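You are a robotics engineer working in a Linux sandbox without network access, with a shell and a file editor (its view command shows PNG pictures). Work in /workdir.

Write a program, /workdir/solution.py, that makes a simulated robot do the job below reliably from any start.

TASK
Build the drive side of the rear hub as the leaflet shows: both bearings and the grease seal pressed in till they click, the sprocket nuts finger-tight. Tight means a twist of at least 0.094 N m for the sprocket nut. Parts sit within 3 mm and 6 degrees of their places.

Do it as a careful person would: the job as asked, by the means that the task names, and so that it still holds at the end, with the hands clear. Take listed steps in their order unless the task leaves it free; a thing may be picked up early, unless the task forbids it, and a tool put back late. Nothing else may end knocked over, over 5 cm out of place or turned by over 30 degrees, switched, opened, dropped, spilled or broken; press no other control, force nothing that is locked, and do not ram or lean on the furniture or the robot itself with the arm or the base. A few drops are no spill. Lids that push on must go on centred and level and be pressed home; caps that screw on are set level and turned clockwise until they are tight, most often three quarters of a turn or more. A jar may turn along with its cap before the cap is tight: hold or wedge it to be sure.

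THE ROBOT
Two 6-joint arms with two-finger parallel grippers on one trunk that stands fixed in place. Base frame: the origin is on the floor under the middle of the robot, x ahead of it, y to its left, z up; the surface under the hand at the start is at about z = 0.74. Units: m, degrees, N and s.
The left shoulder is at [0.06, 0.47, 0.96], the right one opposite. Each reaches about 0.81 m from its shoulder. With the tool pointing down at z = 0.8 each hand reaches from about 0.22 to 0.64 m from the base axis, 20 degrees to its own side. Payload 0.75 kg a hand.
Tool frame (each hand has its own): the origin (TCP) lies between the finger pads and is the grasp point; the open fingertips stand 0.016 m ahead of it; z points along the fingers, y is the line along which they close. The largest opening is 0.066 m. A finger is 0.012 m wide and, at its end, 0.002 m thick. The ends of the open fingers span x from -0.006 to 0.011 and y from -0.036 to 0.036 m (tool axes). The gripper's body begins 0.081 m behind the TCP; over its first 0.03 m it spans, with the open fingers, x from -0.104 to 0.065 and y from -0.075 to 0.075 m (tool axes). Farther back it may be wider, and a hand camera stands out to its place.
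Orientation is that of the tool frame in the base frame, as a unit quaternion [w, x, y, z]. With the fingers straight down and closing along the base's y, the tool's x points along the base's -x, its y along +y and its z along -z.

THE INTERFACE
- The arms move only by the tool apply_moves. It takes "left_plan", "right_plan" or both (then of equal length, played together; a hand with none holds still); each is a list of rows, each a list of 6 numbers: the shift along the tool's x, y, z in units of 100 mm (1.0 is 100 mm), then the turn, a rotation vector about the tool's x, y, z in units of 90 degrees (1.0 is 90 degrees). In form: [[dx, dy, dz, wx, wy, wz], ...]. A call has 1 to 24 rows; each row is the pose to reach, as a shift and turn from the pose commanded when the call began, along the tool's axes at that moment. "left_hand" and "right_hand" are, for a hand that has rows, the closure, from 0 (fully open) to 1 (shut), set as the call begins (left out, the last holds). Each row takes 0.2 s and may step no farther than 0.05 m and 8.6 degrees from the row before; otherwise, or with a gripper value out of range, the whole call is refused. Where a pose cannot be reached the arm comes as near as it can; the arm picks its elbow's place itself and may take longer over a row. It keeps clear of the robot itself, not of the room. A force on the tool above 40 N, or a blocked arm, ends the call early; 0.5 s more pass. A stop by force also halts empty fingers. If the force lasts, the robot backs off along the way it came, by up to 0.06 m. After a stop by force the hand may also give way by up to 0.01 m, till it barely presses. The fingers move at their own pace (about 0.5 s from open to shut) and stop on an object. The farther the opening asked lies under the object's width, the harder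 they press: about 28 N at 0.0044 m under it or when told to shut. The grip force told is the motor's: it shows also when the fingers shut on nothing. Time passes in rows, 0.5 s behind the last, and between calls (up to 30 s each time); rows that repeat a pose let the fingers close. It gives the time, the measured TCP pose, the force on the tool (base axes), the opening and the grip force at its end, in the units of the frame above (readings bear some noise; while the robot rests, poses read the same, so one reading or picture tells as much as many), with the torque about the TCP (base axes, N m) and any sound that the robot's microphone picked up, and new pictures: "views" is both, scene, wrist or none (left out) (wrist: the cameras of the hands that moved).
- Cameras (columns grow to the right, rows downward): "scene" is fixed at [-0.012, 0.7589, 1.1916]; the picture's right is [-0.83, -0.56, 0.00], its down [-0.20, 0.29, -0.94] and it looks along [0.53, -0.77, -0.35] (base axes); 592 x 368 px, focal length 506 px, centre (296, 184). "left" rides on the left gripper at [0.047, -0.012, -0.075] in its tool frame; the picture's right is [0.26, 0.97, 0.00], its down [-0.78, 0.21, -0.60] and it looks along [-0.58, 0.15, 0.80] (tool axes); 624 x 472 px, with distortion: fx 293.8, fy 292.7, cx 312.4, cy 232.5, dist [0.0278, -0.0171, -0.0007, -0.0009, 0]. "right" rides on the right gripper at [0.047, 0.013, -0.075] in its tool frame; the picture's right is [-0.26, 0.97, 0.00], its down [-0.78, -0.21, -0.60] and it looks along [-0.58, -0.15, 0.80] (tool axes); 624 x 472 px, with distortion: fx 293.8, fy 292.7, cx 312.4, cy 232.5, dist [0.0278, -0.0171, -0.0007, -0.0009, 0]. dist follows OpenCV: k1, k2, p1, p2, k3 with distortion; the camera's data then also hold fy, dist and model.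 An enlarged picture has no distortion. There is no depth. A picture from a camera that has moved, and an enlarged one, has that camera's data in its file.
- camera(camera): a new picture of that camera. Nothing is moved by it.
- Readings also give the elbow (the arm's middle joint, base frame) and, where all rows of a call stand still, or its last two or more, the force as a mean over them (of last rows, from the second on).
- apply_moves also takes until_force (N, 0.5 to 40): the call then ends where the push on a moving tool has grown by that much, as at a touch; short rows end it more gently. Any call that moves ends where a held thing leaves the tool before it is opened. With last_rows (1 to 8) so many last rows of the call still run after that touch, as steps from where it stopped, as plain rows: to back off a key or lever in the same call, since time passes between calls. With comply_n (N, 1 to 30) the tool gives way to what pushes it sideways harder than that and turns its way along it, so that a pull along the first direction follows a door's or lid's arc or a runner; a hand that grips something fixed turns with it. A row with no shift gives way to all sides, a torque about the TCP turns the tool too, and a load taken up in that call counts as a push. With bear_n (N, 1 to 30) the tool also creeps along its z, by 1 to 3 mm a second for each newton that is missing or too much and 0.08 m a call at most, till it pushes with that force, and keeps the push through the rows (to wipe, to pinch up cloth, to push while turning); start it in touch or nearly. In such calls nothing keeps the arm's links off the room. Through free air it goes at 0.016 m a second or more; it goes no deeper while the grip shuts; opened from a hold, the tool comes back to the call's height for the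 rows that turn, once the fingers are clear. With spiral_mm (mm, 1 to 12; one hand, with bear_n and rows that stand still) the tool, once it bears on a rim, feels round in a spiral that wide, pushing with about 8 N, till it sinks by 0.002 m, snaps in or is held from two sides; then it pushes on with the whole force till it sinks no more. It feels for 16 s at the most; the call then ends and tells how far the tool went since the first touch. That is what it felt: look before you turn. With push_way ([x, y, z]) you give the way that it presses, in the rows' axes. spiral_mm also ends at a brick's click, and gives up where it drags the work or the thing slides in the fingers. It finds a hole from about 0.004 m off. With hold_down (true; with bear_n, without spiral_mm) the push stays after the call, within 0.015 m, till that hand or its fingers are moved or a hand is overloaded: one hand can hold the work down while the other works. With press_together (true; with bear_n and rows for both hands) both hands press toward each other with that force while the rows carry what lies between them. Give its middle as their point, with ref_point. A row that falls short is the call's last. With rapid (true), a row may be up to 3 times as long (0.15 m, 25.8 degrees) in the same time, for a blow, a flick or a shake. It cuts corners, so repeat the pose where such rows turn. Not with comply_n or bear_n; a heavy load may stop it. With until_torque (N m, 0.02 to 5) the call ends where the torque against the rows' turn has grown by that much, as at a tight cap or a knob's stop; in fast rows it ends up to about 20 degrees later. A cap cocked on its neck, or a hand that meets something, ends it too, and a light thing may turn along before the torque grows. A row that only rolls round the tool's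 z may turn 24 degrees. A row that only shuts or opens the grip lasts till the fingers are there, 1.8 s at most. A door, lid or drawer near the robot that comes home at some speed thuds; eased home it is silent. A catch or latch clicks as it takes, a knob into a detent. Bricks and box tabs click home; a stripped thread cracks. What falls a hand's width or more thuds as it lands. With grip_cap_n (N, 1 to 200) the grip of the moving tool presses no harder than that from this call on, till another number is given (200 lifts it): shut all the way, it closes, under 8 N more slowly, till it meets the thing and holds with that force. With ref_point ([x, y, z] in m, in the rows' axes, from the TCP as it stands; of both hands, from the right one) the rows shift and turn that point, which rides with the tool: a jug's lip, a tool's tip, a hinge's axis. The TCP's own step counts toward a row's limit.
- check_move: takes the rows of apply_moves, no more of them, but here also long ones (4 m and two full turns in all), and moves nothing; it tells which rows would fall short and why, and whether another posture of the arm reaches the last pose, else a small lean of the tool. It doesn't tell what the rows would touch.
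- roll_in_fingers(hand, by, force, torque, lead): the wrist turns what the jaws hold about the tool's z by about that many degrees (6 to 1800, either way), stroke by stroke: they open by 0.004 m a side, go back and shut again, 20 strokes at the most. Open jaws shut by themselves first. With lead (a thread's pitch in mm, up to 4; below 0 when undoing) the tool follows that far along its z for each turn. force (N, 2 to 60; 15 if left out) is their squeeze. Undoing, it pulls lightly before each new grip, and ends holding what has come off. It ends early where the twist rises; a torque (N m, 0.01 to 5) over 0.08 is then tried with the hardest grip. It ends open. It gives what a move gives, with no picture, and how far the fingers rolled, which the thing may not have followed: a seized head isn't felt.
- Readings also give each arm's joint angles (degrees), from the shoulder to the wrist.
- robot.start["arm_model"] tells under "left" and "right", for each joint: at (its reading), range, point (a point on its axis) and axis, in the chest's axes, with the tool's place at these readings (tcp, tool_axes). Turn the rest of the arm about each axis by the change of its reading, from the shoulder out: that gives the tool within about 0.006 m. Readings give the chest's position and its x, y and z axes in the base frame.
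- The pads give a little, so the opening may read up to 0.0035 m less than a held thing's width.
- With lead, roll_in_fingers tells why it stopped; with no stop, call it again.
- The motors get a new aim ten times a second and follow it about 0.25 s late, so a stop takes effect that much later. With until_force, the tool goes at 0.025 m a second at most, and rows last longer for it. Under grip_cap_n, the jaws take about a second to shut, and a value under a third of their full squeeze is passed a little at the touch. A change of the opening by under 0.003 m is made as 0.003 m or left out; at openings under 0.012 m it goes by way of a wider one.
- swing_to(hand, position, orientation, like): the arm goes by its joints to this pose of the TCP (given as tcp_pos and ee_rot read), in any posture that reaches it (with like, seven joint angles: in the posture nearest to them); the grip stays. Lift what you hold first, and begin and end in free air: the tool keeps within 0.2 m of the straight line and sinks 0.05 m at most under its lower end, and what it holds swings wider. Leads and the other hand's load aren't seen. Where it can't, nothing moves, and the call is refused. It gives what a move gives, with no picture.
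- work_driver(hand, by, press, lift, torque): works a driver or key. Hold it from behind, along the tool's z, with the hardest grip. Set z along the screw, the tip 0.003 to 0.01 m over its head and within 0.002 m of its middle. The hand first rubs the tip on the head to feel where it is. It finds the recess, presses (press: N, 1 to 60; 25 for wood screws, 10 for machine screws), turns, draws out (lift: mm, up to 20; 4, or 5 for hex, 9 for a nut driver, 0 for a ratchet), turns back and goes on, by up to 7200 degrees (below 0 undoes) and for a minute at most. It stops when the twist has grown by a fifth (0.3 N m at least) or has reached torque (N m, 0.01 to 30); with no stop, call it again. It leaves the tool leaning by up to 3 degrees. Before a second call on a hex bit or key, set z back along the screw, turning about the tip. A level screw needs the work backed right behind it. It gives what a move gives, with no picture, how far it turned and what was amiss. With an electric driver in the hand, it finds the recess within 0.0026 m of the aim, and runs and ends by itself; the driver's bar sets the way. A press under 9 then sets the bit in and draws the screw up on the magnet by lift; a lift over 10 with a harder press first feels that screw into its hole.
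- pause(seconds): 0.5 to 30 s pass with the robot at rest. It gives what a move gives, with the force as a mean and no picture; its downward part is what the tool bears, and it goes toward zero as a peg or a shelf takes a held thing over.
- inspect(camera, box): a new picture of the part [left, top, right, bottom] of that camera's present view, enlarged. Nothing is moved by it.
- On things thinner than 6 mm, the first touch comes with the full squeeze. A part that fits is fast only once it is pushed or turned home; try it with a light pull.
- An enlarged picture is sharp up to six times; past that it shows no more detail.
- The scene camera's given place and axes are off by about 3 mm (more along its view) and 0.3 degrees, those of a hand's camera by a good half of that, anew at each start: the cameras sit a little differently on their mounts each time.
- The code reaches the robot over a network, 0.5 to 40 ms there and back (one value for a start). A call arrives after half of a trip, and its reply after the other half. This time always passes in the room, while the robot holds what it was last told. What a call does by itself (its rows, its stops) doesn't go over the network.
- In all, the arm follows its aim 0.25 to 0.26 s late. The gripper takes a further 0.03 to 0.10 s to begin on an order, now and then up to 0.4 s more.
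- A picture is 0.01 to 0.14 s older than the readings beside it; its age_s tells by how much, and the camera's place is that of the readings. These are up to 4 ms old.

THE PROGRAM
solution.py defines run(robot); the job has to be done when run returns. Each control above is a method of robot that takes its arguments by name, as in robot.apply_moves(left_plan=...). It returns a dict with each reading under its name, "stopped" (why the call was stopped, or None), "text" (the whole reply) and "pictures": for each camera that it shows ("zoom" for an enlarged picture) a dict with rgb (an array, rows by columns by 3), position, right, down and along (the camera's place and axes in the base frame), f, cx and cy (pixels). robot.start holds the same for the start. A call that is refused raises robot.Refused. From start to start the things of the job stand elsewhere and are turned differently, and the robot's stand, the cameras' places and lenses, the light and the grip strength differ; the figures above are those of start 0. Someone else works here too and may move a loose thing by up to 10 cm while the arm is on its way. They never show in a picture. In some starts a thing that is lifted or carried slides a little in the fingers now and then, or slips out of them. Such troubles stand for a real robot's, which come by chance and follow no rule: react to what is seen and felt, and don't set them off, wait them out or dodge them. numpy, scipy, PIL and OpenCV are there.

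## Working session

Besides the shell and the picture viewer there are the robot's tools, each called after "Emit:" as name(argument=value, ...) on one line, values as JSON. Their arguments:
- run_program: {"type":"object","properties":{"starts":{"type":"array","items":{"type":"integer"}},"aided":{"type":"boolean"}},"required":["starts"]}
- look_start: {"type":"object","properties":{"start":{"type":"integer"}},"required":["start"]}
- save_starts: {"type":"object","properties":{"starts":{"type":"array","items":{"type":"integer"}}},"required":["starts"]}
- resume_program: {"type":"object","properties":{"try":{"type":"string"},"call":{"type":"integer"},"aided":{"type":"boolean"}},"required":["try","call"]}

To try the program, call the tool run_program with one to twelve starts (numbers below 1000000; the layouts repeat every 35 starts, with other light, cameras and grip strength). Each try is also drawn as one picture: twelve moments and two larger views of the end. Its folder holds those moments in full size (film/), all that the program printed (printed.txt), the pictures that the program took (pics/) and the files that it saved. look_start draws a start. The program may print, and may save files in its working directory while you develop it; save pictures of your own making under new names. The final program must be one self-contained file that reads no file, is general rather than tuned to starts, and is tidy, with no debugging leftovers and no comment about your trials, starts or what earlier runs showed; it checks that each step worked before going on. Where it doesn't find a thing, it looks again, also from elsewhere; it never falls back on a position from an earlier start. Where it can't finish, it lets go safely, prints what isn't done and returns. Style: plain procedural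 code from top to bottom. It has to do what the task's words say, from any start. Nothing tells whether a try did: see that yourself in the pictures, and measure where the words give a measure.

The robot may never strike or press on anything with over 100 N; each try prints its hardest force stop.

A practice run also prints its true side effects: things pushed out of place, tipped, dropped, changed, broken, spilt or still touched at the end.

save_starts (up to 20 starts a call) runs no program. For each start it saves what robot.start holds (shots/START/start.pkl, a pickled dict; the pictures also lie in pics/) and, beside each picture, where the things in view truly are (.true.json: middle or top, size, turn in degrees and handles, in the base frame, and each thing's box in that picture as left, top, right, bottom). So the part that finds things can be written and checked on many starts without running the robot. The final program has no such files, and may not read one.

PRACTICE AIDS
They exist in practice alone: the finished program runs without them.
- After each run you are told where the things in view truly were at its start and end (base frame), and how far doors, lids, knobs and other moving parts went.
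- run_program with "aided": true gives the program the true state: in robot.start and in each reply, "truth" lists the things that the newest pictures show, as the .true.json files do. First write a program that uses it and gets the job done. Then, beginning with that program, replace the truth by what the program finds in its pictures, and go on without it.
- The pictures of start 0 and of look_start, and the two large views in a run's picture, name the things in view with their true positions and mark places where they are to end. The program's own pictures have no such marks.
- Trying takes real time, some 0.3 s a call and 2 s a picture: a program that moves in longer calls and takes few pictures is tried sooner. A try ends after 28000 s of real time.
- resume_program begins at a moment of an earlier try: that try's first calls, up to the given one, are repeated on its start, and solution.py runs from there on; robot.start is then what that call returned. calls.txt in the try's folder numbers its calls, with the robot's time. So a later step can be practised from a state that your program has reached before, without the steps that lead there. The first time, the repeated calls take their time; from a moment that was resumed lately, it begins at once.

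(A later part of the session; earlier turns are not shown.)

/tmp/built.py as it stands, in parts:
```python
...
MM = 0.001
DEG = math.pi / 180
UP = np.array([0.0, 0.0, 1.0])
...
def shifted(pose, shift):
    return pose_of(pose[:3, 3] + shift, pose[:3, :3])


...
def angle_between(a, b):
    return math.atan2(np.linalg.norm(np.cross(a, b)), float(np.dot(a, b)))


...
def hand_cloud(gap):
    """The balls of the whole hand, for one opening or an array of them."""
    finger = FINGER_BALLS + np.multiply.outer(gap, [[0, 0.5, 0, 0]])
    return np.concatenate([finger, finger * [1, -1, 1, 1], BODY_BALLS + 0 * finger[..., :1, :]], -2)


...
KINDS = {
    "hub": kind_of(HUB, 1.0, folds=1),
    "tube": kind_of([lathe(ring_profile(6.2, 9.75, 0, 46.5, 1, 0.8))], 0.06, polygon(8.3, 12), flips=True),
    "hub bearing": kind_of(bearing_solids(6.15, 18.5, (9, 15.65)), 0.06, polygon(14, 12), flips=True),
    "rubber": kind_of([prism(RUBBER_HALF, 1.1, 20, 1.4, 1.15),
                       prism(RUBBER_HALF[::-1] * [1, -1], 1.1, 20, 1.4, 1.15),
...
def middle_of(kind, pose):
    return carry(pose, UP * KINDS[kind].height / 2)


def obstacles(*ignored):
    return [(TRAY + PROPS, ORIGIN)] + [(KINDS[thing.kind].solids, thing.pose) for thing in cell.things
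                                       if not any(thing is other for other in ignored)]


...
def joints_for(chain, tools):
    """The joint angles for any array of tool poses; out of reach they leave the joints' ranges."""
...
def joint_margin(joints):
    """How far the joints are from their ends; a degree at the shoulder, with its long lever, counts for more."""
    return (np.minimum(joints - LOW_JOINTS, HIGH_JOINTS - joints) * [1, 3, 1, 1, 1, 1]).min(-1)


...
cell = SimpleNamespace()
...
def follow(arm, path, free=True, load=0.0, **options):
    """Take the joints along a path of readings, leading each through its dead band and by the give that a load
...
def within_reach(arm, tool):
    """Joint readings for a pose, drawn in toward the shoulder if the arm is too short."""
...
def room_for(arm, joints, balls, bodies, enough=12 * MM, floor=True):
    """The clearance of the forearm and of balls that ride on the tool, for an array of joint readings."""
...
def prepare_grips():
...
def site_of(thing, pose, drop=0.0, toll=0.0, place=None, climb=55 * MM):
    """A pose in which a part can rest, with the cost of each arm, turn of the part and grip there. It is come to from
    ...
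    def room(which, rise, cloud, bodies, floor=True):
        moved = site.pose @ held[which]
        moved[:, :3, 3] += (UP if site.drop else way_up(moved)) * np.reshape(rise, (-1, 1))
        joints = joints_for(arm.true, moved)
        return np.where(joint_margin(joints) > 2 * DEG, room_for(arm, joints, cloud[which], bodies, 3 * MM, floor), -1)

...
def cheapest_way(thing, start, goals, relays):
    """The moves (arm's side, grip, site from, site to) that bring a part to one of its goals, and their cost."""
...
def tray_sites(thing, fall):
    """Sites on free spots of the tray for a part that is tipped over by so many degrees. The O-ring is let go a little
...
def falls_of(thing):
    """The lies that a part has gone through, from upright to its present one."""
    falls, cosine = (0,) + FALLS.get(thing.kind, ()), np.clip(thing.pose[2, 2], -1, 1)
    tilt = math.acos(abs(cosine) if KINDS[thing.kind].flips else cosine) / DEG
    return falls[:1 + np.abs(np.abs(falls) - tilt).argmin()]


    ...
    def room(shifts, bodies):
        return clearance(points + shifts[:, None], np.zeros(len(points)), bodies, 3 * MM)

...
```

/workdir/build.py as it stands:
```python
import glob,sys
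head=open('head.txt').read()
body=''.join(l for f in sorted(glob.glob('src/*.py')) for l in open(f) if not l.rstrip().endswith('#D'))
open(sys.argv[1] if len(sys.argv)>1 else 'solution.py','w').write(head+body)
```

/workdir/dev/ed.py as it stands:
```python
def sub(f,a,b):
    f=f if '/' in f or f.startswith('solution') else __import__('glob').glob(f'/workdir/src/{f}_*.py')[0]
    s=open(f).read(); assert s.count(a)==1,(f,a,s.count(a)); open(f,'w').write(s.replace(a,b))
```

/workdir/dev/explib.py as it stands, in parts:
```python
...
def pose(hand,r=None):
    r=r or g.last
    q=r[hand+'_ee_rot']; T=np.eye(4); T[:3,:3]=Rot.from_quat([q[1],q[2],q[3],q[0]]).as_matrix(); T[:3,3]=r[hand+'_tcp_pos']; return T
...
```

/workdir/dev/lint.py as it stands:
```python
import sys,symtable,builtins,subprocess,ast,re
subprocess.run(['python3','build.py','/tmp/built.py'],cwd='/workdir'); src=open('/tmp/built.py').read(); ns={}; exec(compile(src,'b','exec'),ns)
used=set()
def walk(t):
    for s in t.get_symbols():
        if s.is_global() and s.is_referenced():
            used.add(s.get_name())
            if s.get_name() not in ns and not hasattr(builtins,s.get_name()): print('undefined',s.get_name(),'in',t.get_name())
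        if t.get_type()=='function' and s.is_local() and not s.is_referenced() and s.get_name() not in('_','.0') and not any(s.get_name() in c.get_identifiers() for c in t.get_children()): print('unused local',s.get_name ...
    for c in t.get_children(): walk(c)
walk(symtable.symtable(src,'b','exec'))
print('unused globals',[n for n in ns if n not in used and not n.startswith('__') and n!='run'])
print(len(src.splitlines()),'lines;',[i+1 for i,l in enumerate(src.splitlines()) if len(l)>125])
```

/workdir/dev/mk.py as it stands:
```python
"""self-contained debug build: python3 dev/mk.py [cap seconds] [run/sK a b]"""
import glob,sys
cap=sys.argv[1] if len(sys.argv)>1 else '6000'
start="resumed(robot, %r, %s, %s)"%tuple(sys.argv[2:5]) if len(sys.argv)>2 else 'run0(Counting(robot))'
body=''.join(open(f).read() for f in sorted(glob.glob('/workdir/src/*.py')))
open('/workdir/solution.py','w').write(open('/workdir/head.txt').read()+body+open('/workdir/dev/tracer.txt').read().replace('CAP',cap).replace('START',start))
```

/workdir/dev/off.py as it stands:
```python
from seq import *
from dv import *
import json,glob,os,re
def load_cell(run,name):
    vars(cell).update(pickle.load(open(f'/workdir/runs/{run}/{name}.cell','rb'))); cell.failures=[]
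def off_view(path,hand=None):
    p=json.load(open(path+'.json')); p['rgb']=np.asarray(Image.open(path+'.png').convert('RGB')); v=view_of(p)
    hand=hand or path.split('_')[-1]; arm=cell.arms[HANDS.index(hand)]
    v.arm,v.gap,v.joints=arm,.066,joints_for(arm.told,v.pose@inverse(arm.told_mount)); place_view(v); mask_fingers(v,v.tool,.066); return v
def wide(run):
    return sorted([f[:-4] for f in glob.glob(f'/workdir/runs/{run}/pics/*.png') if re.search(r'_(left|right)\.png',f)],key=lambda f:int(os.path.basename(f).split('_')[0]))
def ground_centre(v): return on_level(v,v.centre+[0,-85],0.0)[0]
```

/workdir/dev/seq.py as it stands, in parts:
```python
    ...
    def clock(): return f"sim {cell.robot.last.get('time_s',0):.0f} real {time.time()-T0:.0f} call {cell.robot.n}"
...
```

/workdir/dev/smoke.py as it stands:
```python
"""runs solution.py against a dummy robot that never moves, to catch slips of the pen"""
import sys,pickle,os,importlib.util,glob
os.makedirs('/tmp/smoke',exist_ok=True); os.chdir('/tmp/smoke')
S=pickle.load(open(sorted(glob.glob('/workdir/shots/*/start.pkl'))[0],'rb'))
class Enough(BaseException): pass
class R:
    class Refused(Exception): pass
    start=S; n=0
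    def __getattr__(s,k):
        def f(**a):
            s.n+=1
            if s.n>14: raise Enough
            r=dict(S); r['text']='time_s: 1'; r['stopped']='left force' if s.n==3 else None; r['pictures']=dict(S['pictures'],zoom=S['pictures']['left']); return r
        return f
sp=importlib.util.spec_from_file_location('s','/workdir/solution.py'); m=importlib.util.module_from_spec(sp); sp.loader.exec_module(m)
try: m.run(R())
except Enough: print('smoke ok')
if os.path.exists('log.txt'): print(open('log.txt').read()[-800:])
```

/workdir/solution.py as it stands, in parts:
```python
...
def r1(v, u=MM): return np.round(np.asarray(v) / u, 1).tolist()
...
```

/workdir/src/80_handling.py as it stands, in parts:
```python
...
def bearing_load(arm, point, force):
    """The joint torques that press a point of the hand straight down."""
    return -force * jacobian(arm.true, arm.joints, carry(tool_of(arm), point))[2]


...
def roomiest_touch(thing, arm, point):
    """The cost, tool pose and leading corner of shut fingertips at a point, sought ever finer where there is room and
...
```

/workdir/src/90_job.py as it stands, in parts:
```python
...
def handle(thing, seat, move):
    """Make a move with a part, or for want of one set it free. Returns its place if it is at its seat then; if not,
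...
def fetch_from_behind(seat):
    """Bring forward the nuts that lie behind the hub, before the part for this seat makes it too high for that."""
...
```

View /workdir/pics/m.png

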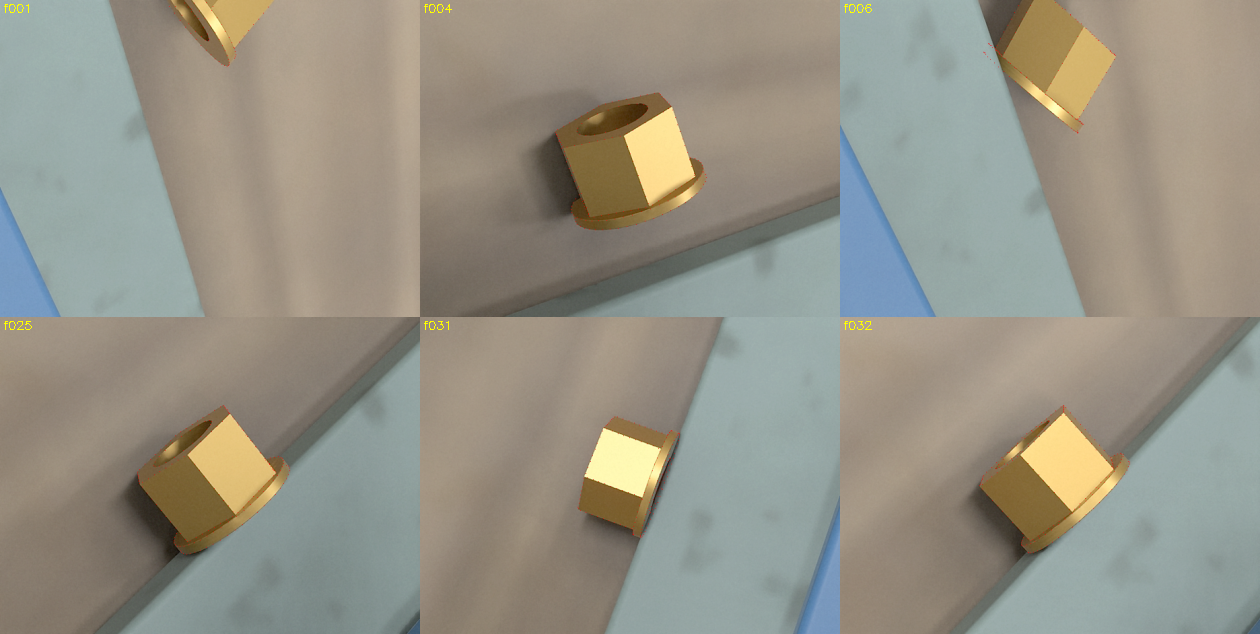

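View /workdir/runs/079_start79/film.png

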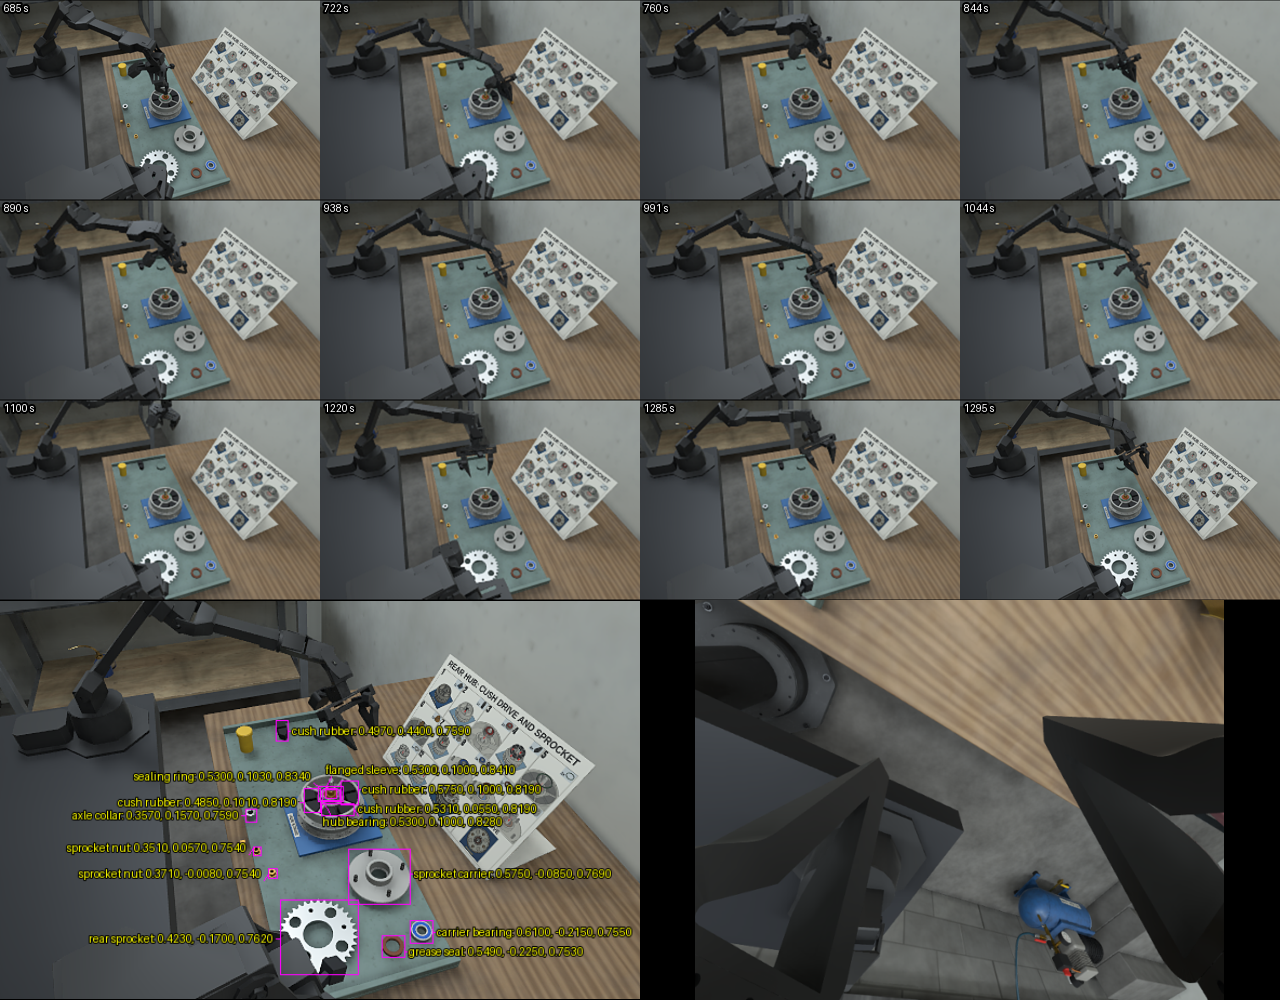

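```bash
cd /workdir/dev; export OMP_NUM_THREADS=1; cat > t_push.py <<'E'
from off import *
prepare_grips()
run,ck=sys.argv[1:3]
load_cell(run,ck); 
for thing in cell.things:
    m=middle_of(thing.kind,thing.pose)
    if thing.kind=='nut' and not thing.placed and m[0]>0.09 and abs(m[1])<0.1:
        print(run,ck,r1(m),'axis',np.round(thing.pose[:3,2],2),[r1(a.true.shoulder) for a in cell.arms])
        for arm in cell.arms:
            sg=np.sign(arm.true.shoulder[1])
            for back,up in ((0,5.5),(12,2),(12,3.5),(15,2)):
                p=m+np.array([0,-sg*back,up])*MM
                c,tool,toe=roomiest_touch(thing,arm,p)
                if tool is not None:
                    tools=np.array([shifted(tool,[0,sg*d*MM,0]) for d in (0,15,30,45,60)])
                    j=joints_for(arm.true,tools); print('  ',arm.hand,back,up,round(c,1),np.round(j[0]/DEG),'room',[r1(room_for(arm,x[None],hand_cloud(0.0),obstacles(thing),20*MM,floor=False))[0] for x in j],'margin',np.round(joint_margin(j)/DEG),'tilt',round(angle_between(tool[:3,2],-UP)/DEG),'y',np.round(tool[:3,1],2),'self',r1(room_for(arm,j[:1],hand_cloud(0.0),[(KINDS['nut'].solids,thing.pose)],20*MM,floor=False)))
E
(python3 t_push.py 076_start79 s7 & python3 t_push.py 076_start88 s7 & python3 t_push.py 076_start34 s7; wait) 2>&1; grep -n "def obstacles" -A14 ../src/*.py; grep -n "DONE sleeve" ../runs/076_start88/log.txt ../runs/076_start34/log.txt
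```

```text
076_start88 s7 [143.8, -13.2, -3.9] axis [ 0.01  0.   -1.  ] [[-418.3, 518.5, 212.2], [-423.0, -418.9, 212.1]]
   right 0 5.5 2.8 [26. 78. 38. 57. 39. 59.] room [10.6, 6.9, 4.0, -7.3, -11.0] margin [13. 19. 23. 26. 26.] tilt 50 y [0.86 0.14 0.49] self [0.5]
   right 12 2 4.9 [  29.   79.   33.   42.   39. -126.] room [10.0, 11.2, 12.9, 1.9, -6.8] margin [10. 17. 22. 24. 24.] tilt 44 y [-0.67 -0.42 -0.61] self [-0.3]
   right 12 3.5 4.8 [  29.   79.   33.   42.   39. -129.] room [10.1, 9.8, 10.9, 2.0, -5.9] margin [11. 17. 23. 24. 23.] tilt 44 y [-0.63 -0.46 -0.63] self [-0.5]
   right 15 2 5.5 [  29.   80.   30.   42.   41. -126.] room [10.0, 11.2, 12.9, 4.5, -5.8] margin [ 6. 13. 19. 25. 25.] tilt 43 y [-0.66 -0.44 -0.61] self [-0.3]
076_start79 s7 [135.9, 11.8, -2.5] axis [0.97 0.25 0.  ] [[-469.5, 367.4, 211.0], [-474.2, -566.7, 213.8]]
   left 0 5.5 5.0 [-22.  79.  31. -45.  42. 132.] room [10.5, 11.7, 12.5, 13.7, 13.7] margin [ 9. 15. 19. 23. 21.] tilt 44 y [ 0.63 -0.44  0.64] self [-1.0]
   left 12 2 12.3 [-23.  80.  31. -50.  40. 135.] room [3.5, 5.8, 7.0, 7.7, 9.8] margin [ 6. 12. 16. 20. 18.] tilt 47 y [ 0.64 -0.39  0.66] self [-0.1]
   left 12 3.5 12.1 [-23.  80.  31. -50.  40. 136.] room [3.6, 5.7, 7.1, 7.6, 10.5] margin [ 7. 12. 17. 20. 17.] tilt 47 y [ 0.62 -0.41  0.67] self [-0.2]
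   left 15 2 15.3 [-23.  80.  32. -53.  39. 138.] room [0.7, 3.8, 4.6, 5.7, 9.1] margin [ 6. 12. 16. 18. 16.] tilt 48 y [ 0.63 -0.38  0.68] self [0.8]
076_start34 s7 [133.1, -0.2, -2.5] axis [1.   0.04 0.01] [[-416.4, 323.6, 212.3], [-410.8, -620.8, 213.4]]
   left 0 5.5 1.3 [ -25.   72.   40.  -23.   50. -153.] room [10.8, 11.2, 13.0, 16.9, 20.0] margin [13. 16. 18. 20. 23.] tilt 29 y [-0.59 -0.75  0.29] self [-1.0]
   left 12 2 2.2 [-30.  76.  30.  -5.  57. 123.] room [10.1, 1.1, 0.9, 9.4, 16.2] margin [18. 23. 27. 30. 34.] tilt 18 y [ 0.54 -0.78  0.31] self [-0.3]
   left 12 3.5 2.2 [ -23.   75.   37.  -32.   53. -152.] room [10.4, 16.0, 18.3, 20.0, 20.0] margin [14. 17. 19. 22. 24.] tilt 34 y [-0.52 -0.73  0.43] self [0.5]
   left 15 2 2.2 [-30.  76.  30.  -5.  57. 124.] room [10.1, 0.0, -1.4, 6.7, 14.9] margin [18. 23. 27. 30. 33.] tilt 18 y [ 0.51 -0.8   0.31] self [1.2]
../src/45_parts.py:75:def obstacles(*ignored):
../src/45_parts.py-76-    return [(TRAY + PROPS, ORIGIN)] + [(KINDS[thing.kind].solids, thing.pose) for thing in cell.things
../src/45_parts.py-77-                                       if not any(thing is other for other in ignored)]
../src/45_parts.py-78-
../src/45_parts.py-79-
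../src/45_parts.py-80-def floor_under(points, margin=0.0):
../src/45_parts.py-81-    """The height of the tray or the table under each point."""
../src/45_parts.py-82-    corners = SLAB[0].corners
../src/45_parts.py-83-    inside = (points[..., :2] > corners.min(0) - margin) & (points[..., :2] < corners.max(0) + margin)
../src/45_parts.py-84-    return np.where(inside.all(-1), 0.0, TABLE)
../runs/076_start88/log.txt:55:DONE sleeve sim 718 real 1341 call 451 f73
../runs/076_start34/log.txt:50:DONE sleeve sim 672 real 1271 call 426 f79
```

```bash
cd /workdir/dev; export OMP_NUM_THREADS=1; cat > /tmp/e1.py <<'E'
from ed import sub
sub('80','''    """The arm, the pose and the leading corner of shut fingertips on top of a part, and the way that leads most into
    the open and into reach; or None."""''','''    """The arm, the pose and the leading corner of shut fingertips on top of a part, the way that leads most into the
    open and into reach, and the force to bear on it; or None. A nut would roll from under them, and is rather pushed."""''')
sub('80','''    return (arm, tool, toe, ways[np.argmin(costs)]) if np.isfinite(costs).any() else None


def drag(thing, arm, tool, toe, way):
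    """Draw a part along under a fingertip."""
''','''    if not np.isfinite(costs).any():
        return None
    way = ways[np.argmin(costs)]
    for back in (15, 12) if thing.kind == "nut" else ():
        cost, behind, corner = roomiest_touch(thing, arm, top - way * back * MM - UP * 3 * MM)
        if cost < 14:
            return arm, behind, corner, way, 0.0
    return arm, tool, toe, way, 2.5


def drag(thing, arm, tool, toe, way, force):
    """Move a part along with a fingertip, as far as the hand has room."""
''')
sub('80','''        follow(arm, [within_reach(arm, shifted(tool, shift)) for shift in shifts], free=False,
               load=bearing_load(arm, toe, 2.5))
''','''        path = np.array([within_reach(arm, shifted(tool, shift)) for shift in shifts])
        rooms = room_for(arm, path, hand_cloud(0.0), obstacles(thing), floor=False)
        clear = np.cumprod(rooms > min(rooms[:8].min(), 0.0) - 1 * MM) > 0
        follow(arm, list(path[clear]), free=False, load=bearing_load(arm, toe, force))
''')
sub('90',"pull and (pull[0].hand, np.round(pull[3], 1),","pull and (pull[0].hand, np.round(pull[3], 1), pull[4],")
E
PYTHONPATH=. python3 /tmp/e1.py; cd ..; python3 dev/mk.py 900 076_start79/s7 8 9
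```

```text
(no output)
```

Emit:
resume_program(try="076_start79", call=454)

```text
start 79: the program ran to its end; ended at 818 s after 75 calls; force stops 0; side effects: none; picture: runs/080_start79/film.png
truly, at the start (base frame, m): distance tube middle [0.589, 0.349, 0.772], turned -174.0 degrees; sealing ring middle [0.6, 0.4, 0.765], turned -90.0 degrees; cush rubber middle [0.566, 0.239, 0.759], turned -152.0 degrees; cush rubber middle [0.495, 0.312, 0.759], turned -90.0 degrees; cush rubber middle [0.495, 0.374, 0.759], turned -90.0 degrees; cush rubber middle [0.316, 0.383, 0.754], turned 8.0 degrees; flanged sleeve middle [0.463, 0.436, 0.756], turned -53.0 degrees; sprocket carrier middle [0.575, -0.085, 0.769], turned -90.0 degrees; axle collar middle [0.357, 0.157, 0.759], turned -146.0 degrees; rear sprocket middle [0.423, -0.17, 0.762], turned -90.0 degrees; hub bearing middle [0.633, 0.277, 0.755], turned 75.0 degrees; carrier bearing middle [0.61, -0.215, 0.755], turned -90.0 degrees; grease seal middle [0.549, -0.225, 0.753], turned 158.0 degrees; sprocket nut middle [0.665, 0.112, 0.746], turned -133.0 degrees; sprocket nut middle [0.371, -0.008, 0.754], turned 67.0 degrees; sprocket nut middle [0.327, 0.091, 0.746], turned -137.0 degrees
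truly, at the end (base frame, m): sealing ring middle [0.53, 0.103, 0.834], turned -89.0 degrees; cush rubber middle [0.485, 0.101, 0.819], turned 179.0 degrees; cush rubber middle [0.531, 0.055, 0.819], turned -89.0 degrees; cush rubber middle [0.497, 0.44, 0.759], turned 1.0 degrees; cush rubber middle [0.575, 0.1, 0.819], turned 0.0 degrees; flanged sleeve middle [0.53, 0.1, 0.841], turned -158.0 degrees; sprocket carrier middle [0.575, -0.085, 0.769], turned -90.0 degrees; axle collar middle [0.357, 0.157, 0.759], turned -146.0 degrees; rear sprocket middle [0.423, -0.17, 0.762], turned -90.0 degrees; hub bearing middle [0.53, 0.1, 0.828], turned 107.0 degrees; carrier bearing middle [0.61, -0.215, 0.755], turned -90.0 degrees; grease seal middle [0.549, -0.225, 0.753], turned 158.0 degrees; sprocket nut middle [0.412, 0.209, 0.755], turned 166.0 degrees; sprocket nut middle [0.371, -0.008, 0.754], turned 67.0 degrees; sprocket nut middle [0.327, 0.091, 0.746], turned -137.0 degrees; sprocket nut middle [0.351, 0.057, 0.754], turned -5.0 degrees
real 90 done 0 | FETCHED sim 817 real 90 call 529 f19
```

```bash
cd /workdir; cut -c1-220 runs/080_start79/log.txt; python3 dev/mk.py 900 076_start88/s7 8 9
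```

```text
== free nut [136.  12.  -2.] False ('left', array([-0.2,  1. ,  0. ]), 0.0, array([-23.,  80.,  33., -53.,  38., 137.]))
   doubt nut 0.86 [130.  43.  -2.] -> nut 0.91 [130.  43.  -2.]
   refound ['nut [130, 43, -2] t90 0.91'] sim 713 real 20 call 468 f1
== free nut [130.  43.  -2.] False ('left', array([0.2, 1. , 0. ]), 0.0, array([ -19.,   78.,   36.,  -54.,   42., -155.]))
   refound ['nut [130, 57, -2] t90 0.91'] sim 743 real 37 call 483 f2
== free nut [130.  57.  -2.] False ('left', array([0.2, 1. , 0. ]), 0.0, array([ -18.,   78.,   36.,  -54.,   45., -109.]))
   refound ['nut [128, 73, -2] t90 0.90'] sim 762 real 51 call 494 f3
== free nut [128.  73.  -2.] False ('left', array([0.2, 1. , 0. ]), 0.0, array([ -20.,   74.,   39.,  -36.,   42., -100.]))
   refound ['nut [128, 98, -2] t90 0.89'] sim 782 real 65 call 506 f4
== free nut [128.  98.  -2.] ('left', (0.01656749448977099, -0.01)) None
   refound ['nut [-118, 108, 7] t91 0.89'] sim 817 real 90 call 529 f19
FETCHED sim 817 real 90 call 529 f19
```

Emit:
resume_program(try="076_start88", call=451)

```text
start 88: the program ran to its end; ended at 843 s after 65 calls; force stops 0; side effects: none; picture: runs/081_start88/film.png
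truly, at the start (base frame, m): distance tube middle [0.316, 0.002, 0.772], turned -128.0 degrees; sealing ring middle [0.55, 0.25, 0.765], turned -90.0 degrees; cush rubber middle [0.445, 0.1, 0.759], turned -90.0 degrees; cush rubber middle [0.41, 0.154, 0.759], turned 82.0 degrees; cush rubber middle [0.445, 0.224, 0.759], turned -90.0 degrees; cush rubber middle [0.442, 0.314, 0.759], turned 95.0 degrees; flanged sleeve middle [0.35, 0.052, 0.756], turned 108.0 degrees; sprocket carrier middle [0.542, -0.27, 0.769], turned -91.0 degrees; axle collar middle [0.272, 0.17, 0.752], turned 91.0 degrees; rear sprocket middle [0.373, -0.32, 0.762], turned -90.0 degrees; hub bearing middle [0.58, 0.203, 0.755], turned -113.0 degrees; carrier bearing middle [0.589, -0.462, 0.746], turned -173.0 degrees; grease seal middle [0.324, -0.374, 0.753], turned -102.0 degrees; sprocket nut middle [0.297, 0.057, 0.754], turned 53.0 degrees; sprocket nut middle [0.306, -0.065, 0.754], turned -14.0 degrees; sprocket nut middle [0.317, -0.034, 0.754], turned -168.0 degrees
truly, at the end (base frame, m): distance tube middle [0.48, -0.05, 0.798], turned -94.0 degrees; sealing ring middle [0.48, -0.05, 0.83], turned -43.0 degrees; cush rubber middle [0.436, -0.049, 0.819], turned 180.0 degrees; cush rubber middle [0.524, -0.049, 0.819], turned 0.0 degrees; cush rubber middle [0.48, -0.007, 0.819], turned 90.0 degrees; cush rubber middle [0.48, -0.093, 0.819], turned -89.0 degrees; flanged sleeve middle [0.48, -0.05, 0.841], turned 33.0 degrees; sprocket carrier middle [0.542, -0.27, 0.769], turned -91.0 degrees; axle collar middle [0.272, 0.17, 0.752], turned 91.0 degrees; rear sprocket middle [0.373, -0.32, 0.762], turned -90.0 degrees; hub bearing middle [0.48, -0.05, 0.828], turned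 -83.0 degrees; carrier bearing middle [0.589, -0.462, 0.746], turned -173.0 degrees; grease seal middle [0.324, -0.374, 0.753], turned -102.0 degrees; sprocket nut middle [0.297, 0.057, 0.754], turned 53.0 degrees; sprocket nut middle [0.306, -0.065, 0.754], turned -14.0 degrees; sprocket nut middle [0.317, -0.034, 0.754], turned -168.0 degrees
real 87 done 0 | FETCHED sim 842 real 87 call 516 f27
```

```bash
cd /workdir; cut -c1-220 runs/081_start88/log.txt; cut -c1-120 runs/081_start88/fits.txt
```

```text
== free nut [144. -13.  -4.] False ('right', array([ 0.5, -0.9,  0. ]), 0.0, array([  30.,   79.,   32.,   41.,   42., -128.]))
   refound ['nut [144, -13, -4] t180 0.93'] sim 729 real 9 call 456 f4
== free nut [144. -13.  -4.] False ('right', array([ 0.5, -0.9,  0. ]), 0.0, array([  30.,   79.,   32.,   41.,   42., -128.]))
   refound ['nut [143, -13, -4] t179 0.93'] sim 740 real 17 call 461 f8
== free nut [143. -13.  -4.] False ('right', array([ 0.5, -0.9,  0. ]), 0.0, array([  29.,   80.,   31.,   41.,   44., -129.]))
   refound ['nut [144, -13, -4] t179 0.94'] sim 751 real 26 call 466 f12
== free nut [144. -13.  -4.] False ('right', array([ 0.5, -0.9,  0. ]), 0.0, array([  29.,   80.,   30.,   41.,   44., -129.]))
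   refound ['nut [144, -13, -4] t179 0.95'] sim 763 real 35 call 471 f16
== free nut [144. -13.  -4.] False ('right', array([ 0.5, -0.9,  0. ]), 0.0, array([  29.,   80.,   30.,   41.,   44., -129.]))
   refound ['nut [144, -13, -4] t179 0.93'] sim 775 real 44 call 476 f20
== free nut [144. -13.  -4.] False ('right', array([ 0.5, -0.9,  0. ]), 0.0, array([27., 80., 34., 56., 42., 61.]))
   refound ['nut [157, -39, -4] t180 0.97'] sim 805 real 61 call 490 f24
== nut right [157. -39.   1.] t 180 -> [-122.   38.   10.] t 180 cost 4.0 2.6 tilt 42 42 w 15.0 rise 0
   refound ['nut [-121, 38, 5] t180 1.00'] sim 842 real 87 call 516 f27
FETCHED sim 842 real 87 call 516 f27
  f001 c453 see_resting nut share 0.00 n0 d [0.0, 0.0, 0.0] [0.0, 0.0, 0.0]
  f002 c453 see_resting nut share 0.00 n0 d [0.0, 0.0, 0.0] [0.0, 0.0, 0.0]
  f003 c453 see_resting nut share 0.00 n0 d [0.0, 0.0, 0.0] [0.0, 0.0, 0.0]
  f004 c453 see_resting nut share 0.00 n0 d [0.0, 0.0, 0.0] [0.0, 0.0, 0.0]
  f005 c458 see_resting nut share 0.00 n0 d [0.0, 0.0, 0.0] [0.0, 0.0, 0.0]
  f006 c458 see_resting nut share 0.00 n0 d [0.0, 0.0, 0.0] [0.0, 0.0, 0.0]
  f007 c458 see_resting nut share 0.00 n0 d [0.0, 0.0, 0.0] [0.0, 0.0, 0.0]
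  f008 c458 see_resting nut share 0.00 n0 d [0.0, 0.0, 0.0] [0.0, 0.0, 0.0]
  f009 c463 see_resting nut share 0.00 n0 d [0.0, 0.0, 0.0] [0.0, 0.0, 0.0]
  f010 c463 see_resting nut share 0.00 n0 d [0.0, 0.0, 0.0] [0.0, 0.0, 0.0]
  f011 c463 see_resting nut share 0.00 n0 d [0.0, 0.0, 0.0] [0.0, 0.0, 0.0]
  f012 c463 see_resting nut share 0.00 n0 d [0.0, 0.0, 0.0] [0.0, 0.0, 0.0]
  f013 c468 see_resting nut share 0.00 n0 d [0.0, 0.0, 0.0] [0.0, 0.0, 0.0]
  f014 c468 see_resting nut share 0.00 n0 d [0.0, 0.0, 0.0] [0.0, 0.0, 0.0]
  f015 c468 see_resting nut share 0.00 n0 d [0.0, 0.0, 0.0] [0.0, 0.0, 0.0]
  f016 c468 see_resting nut share 0.00 n0 d [0.0, 0.0, 0.0] [0.0, 0.0, 0.0]
  f017 c473 see_resting nut share 0.00 n0 d [0.0, 0.0, 0.0] [0.0, 0.0, 0.0]
  f018 c473 see_resting nut share 0.00 n0 d [0.0, 0.0, 0.0] [0.0, 0.0, 0.0]
  f019 c473 see_resting nut share 0.00 n0 d [0.0, 0.0, 0.0] [0.0, 0.0, 0.0]
  f020 c473 see_resting nut share 0.00 n0 d [0.0, 0.0, 0.0] [0.0, 0.0, 0.0]
  f021 c479 see_resting nut share 0.65 n167 d [-0.5, -0.4, 1.2] [-0.2, -0.3, -1.2]
  f022 c479 see_resting nut share 0.66 n166 d [1.7, 0.3, -3.6] [-0.4, -0.1, -1.8]
  f023 c479 see_resting nut share 0.64 n166 d [-2.8, -1.2, 6.0] [0.0, -0.4, -0.8]
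  f024 c479 see_resting nut share 0.66 n166 d [4.0, 1.1, -8.4] [-0.4, 0.0, -1.6]
  f025 c492 see_resting nut share 0.85 n168 d [0.1, -0.8, 0.3] [0.0, 0.1, -1.6]
  f026 c502 see_held nut share 0.79 n113 d [0.3, 0.3, 0.4] [0.1, 0.1, -0.3]
  f027 c505 see_held nut share 0.83 n113 d [-0.0, 0.0, -0.1] [-0.1, 0.1, -0.0]
```

```bash
cd /workdir; export OMP_NUM_THREADS=1; nproc; python3 - <<'E'
s=open('dev/tracer.txt').read()
old="        if s.kind == 'carrier': fetch_from_behind(s); print('FETCHED', clock()); break\n"
new='''        if s.kind == 'carrier':
            fetch_from_behind(s); print('FETCHED', clock())
            for _ in range(5):
                odd = [t for t in cell.things if t.kind == 'nut' and t.pose[2, 2] < 0.5]
                if not odd: break
                thing = odd[0]; relays = [site for fall in falls_of(thing) for site in tray_sites(thing, fall)]
                moves = cheapest_way(thing, site_of(thing, thing.pose), tray_sites(thing, 0), relays)[0]
                handle(thing, s, moves[0] if moves else None)
            print('FLIPPED', clock()); break
'''
assert old in s
open('dev/tracer.txt','w').write(s.replace(old,new))
E
python3 dev/mk.py 900 076_start88/s7 8 9; cd dev; (timeout 500 python3 smoke.py > /tmp/smoke.txt 2>&1 &) ; python3 lint.py | grep -v "unused local\| in top"
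```

```text
1
unused globals []
2605 lines; [747, 1350, 1381, 1552, 1732, 1946, 2573]
```

Emit:
resume_program(try="076_start88", call=451)

```text
start 88: the program ran to its end; ended at 908 s after 113 calls; force stops 0; side effects: none; picture: runs/082_start88/film.png
truly, at the start (base frame, m): distance tube middle [0.316, 0.002, 0.772], turned -128.0 degrees; sealing ring middle [0.55, 0.25, 0.765], turned -90.0 degrees; cush rubber middle [0.445, 0.1, 0.759], turned -90.0 degrees; cush rubber middle [0.41, 0.154, 0.759], turned 82.0 degrees; cush rubber middle [0.445, 0.224, 0.759], turned -90.0 degrees; cush rubber middle [0.442, 0.314, 0.759], turned 95.0 degrees; flanged sleeve middle [0.35, 0.052, 0.756], turned 108.0 degrees; sprocket carrier middle [0.542, -0.27, 0.769], turned -91.0 degrees; axle collar middle [0.272, 0.17, 0.752], turned 91.0 degrees; rear sprocket middle [0.373, -0.32, 0.762], turned -90.0 degrees; hub bearing middle [0.58, 0.203, 0.755], turned -113.0 degrees; carrier bearing middle [0.589, -0.462, 0.746], turned -173.0 degrees; grease seal middle [0.324, -0.374, 0.753], turned -102.0 degrees; sprocket nut middle [0.297, 0.057, 0.754], turned 53.0 degrees; sprocket nut middle [0.306, -0.065, 0.754], turned -14.0 degrees; sprocket nut middle [0.317, -0.034, 0.754], turned -168.0 degrees
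truly, at the end (base frame, m): cush rubber middle [0.524, -0.049, 0.819], turned 0.0 degrees; cush rubber middle [0.48, -0.007, 0.819], turned 90.0 degrees; sprocket carrier middle [0.542, -0.27, 0.769], turned -91.0 degrees; axle collar middle [0.272, 0.17, 0.752], turned 91.0 degrees; rear sprocket middle [0.373, -0.32, 0.762], turned -90.0 degrees; carrier bearing middle [0.589, -0.462, 0.746], turned -173.0 degrees; grease seal middle [0.324, -0.374, 0.753], turned -102.0 degrees; sprocket nut middle [0.297, 0.057, 0.754], turned 53.0 degrees; sprocket nut middle [0.39, 0.077, 0.754], turned -180.0 degrees; bearing driver middle [0.34, 0.25, 0.78], turned -90.0 degrees; rear hub middle [0.48, -0.05, 0.813], turned -90.0 degrees; hub job board middle [0.445, -0.05, 0.754], turned -90.0 degrees; leaflet middle [0.803, -0.098, 0.873], turned -106.0 degrees
real 135 done 0 | FLIPPED sim 908 real 135 call 564 f30
```

```bash
cd /workdir; cut -c1-220 runs/082_start88/log.txt | tail -14; cat /tmp/smoke.txt | tail; python3 build.py /tmp/clean.py; for n in 747 1350 1381 1552 1732 1946 2573; do sed -n ${n}p /tmp/clean.py | awk '{print length($0)": "$0}'; done; cat dev/lint.py | head -40
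```

```text
== free nut [143. -13.  -4.] False ('right', array([ 0.5, -0.9,  0. ]), 0.0, array([27., 80., 35., 56., 42., 60.]))
   refound ['nut [156, -37, -4] t179 0.95'] sim 793 real 53 call 484 f17
== nut right [156. -37.   1.] t 179 -> [-172.   58.   10.] t 180 cost 6.2 1.8 tilt 37 36 w 15.0 rise 0
   refound ['nut [-172, 59, 5] t180 1.00'] sim 828 real 77 call 508 f20
FETCHED sim 828 real 77 call 508 f20
== nut right [-172.   59.   10.] t 180 -> [-147.  135.    6.] t 90 cost 1.1 3.6 tilt 48 42 w 15.0 rise 0
   refound ['nut [-141, 138, 7] t90 0.88'] sim 865 real 102 call 533 f23
== nut left [-146.  136.    7.] t 90 -> [-92. 128.   0.] t 0 cost 2.2 1.5 tilt 39 51 w 15.0 rise 0
   PICK FAILED 66.0 False
   refound ['nut [-167, 69, 7] t90 0.97'] sim 877 real 111 call 539 f27
== nut left [-170.   66.    6.] t 90 -> [-92. 128.   0.] t 0 cost 2.2 1.5 tilt 39 51 w 15.0 rise 0
   doubt nut 0.82 [-91. 128.   5.] -> nut 0.89 [-90. 128.   5.]
   refound ['nut [-90, 128, 5] t0 0.89'] sim 908 real 135 call 564 f30
FLIPPED sim 908 real 135 call 564 f30
smoke ok
== free nut [144. -13.  -4.] False ('right', array([ 0.5, -0.9,  0. ]), 0.0, array([  30.,   79.,   32.,   41.,   42., -128.]))
  !! 454 apply_moves left force
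     at ['follow', 'travel', 'look_down_on', 'search', 'search_again', 'find_again'] right [0.282, -0.0599, 1.0854] [61.5, 24.6, 0.0, 50.4, 0.1, 105.7, 61.1] [0.5, 1.5, 0.3] 0.066

127:     return 1.4 * DEG * (elbow + 1.1 * wrist + 0.4 * tcp) + (KINDS[thing.kind].mass if thing else 0) * 9.81 * tcp / STIFFNESS[1]
127:         return best_fit(view, kind.solids, poses, firm_for, screens, doubt * scale, 3, 50 if doubt > 0.5 * kind.reach else 120)
126:     return [name for name in KINDS if sum(thing.kind == name for thing in cell.things) < {"rubber": 4, "nut": 4}.get(name, 1)]
126:                     for toe, tooth, cost in ((-2, 0, 0), (1.5, 0.5, 6)) for across in (np.arange(17) + tooth) * 360 / 34), [])
128:     return [site_of(thing, shifted(rested(kind, spin(2, yaw * DEG) @ lying(thing.kind, fall), spot), above), toll=1.0 * on_side)
127:         return joint_margin(joints)[0] > -1 * DEG and room_for(arm, joints, hand_cloud(arm.gap), obstacles(thing))[0] > -3 * MM
127:         behind = [thing for thing in cell.things if thing.kind == "nut" and thing.pose[0, 3] > 95 * MM > abs(thing.pose[1, 3])]
import sys,symtable,builtins,subprocess,ast,re
subprocess.run(['python3','build.py','/tmp/built.py'],cwd='/workdir'); src=open('/tmp/built.py').read(); ns={}; exec(compile(src,'b','exec'),ns)
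used=set()
def walk(t):
    for s in t.get_symbols():
        if s.is_global() and s.is_referenced():
            used.add(s.get_name())
            if s.get_name() not in ns and not hasattr(builtins,s.get_name()): print('undefined',s.get_name(),'in',t.get_name())
        if t.get_type()=='function' and s.is_local() and not s.is_referenced() and s.get_name() not in('_','.0') and not any(s.get_name() in c.get_identifiers() for c in t.get_children()): print('unused local',s.get_name(),'in',t.get_name())
    for c in t.get_children(): walk(c)
walk(symtable.symtable(src,'b','exec'))
print('unused globals',[n for n in ns if n not in used and not n.startswith('__') and n!='run'])
print(len(src.splitlines()),'lines;',[i+1 for i,l in enumerate(src.splitlines()) if len(l)>125])
```

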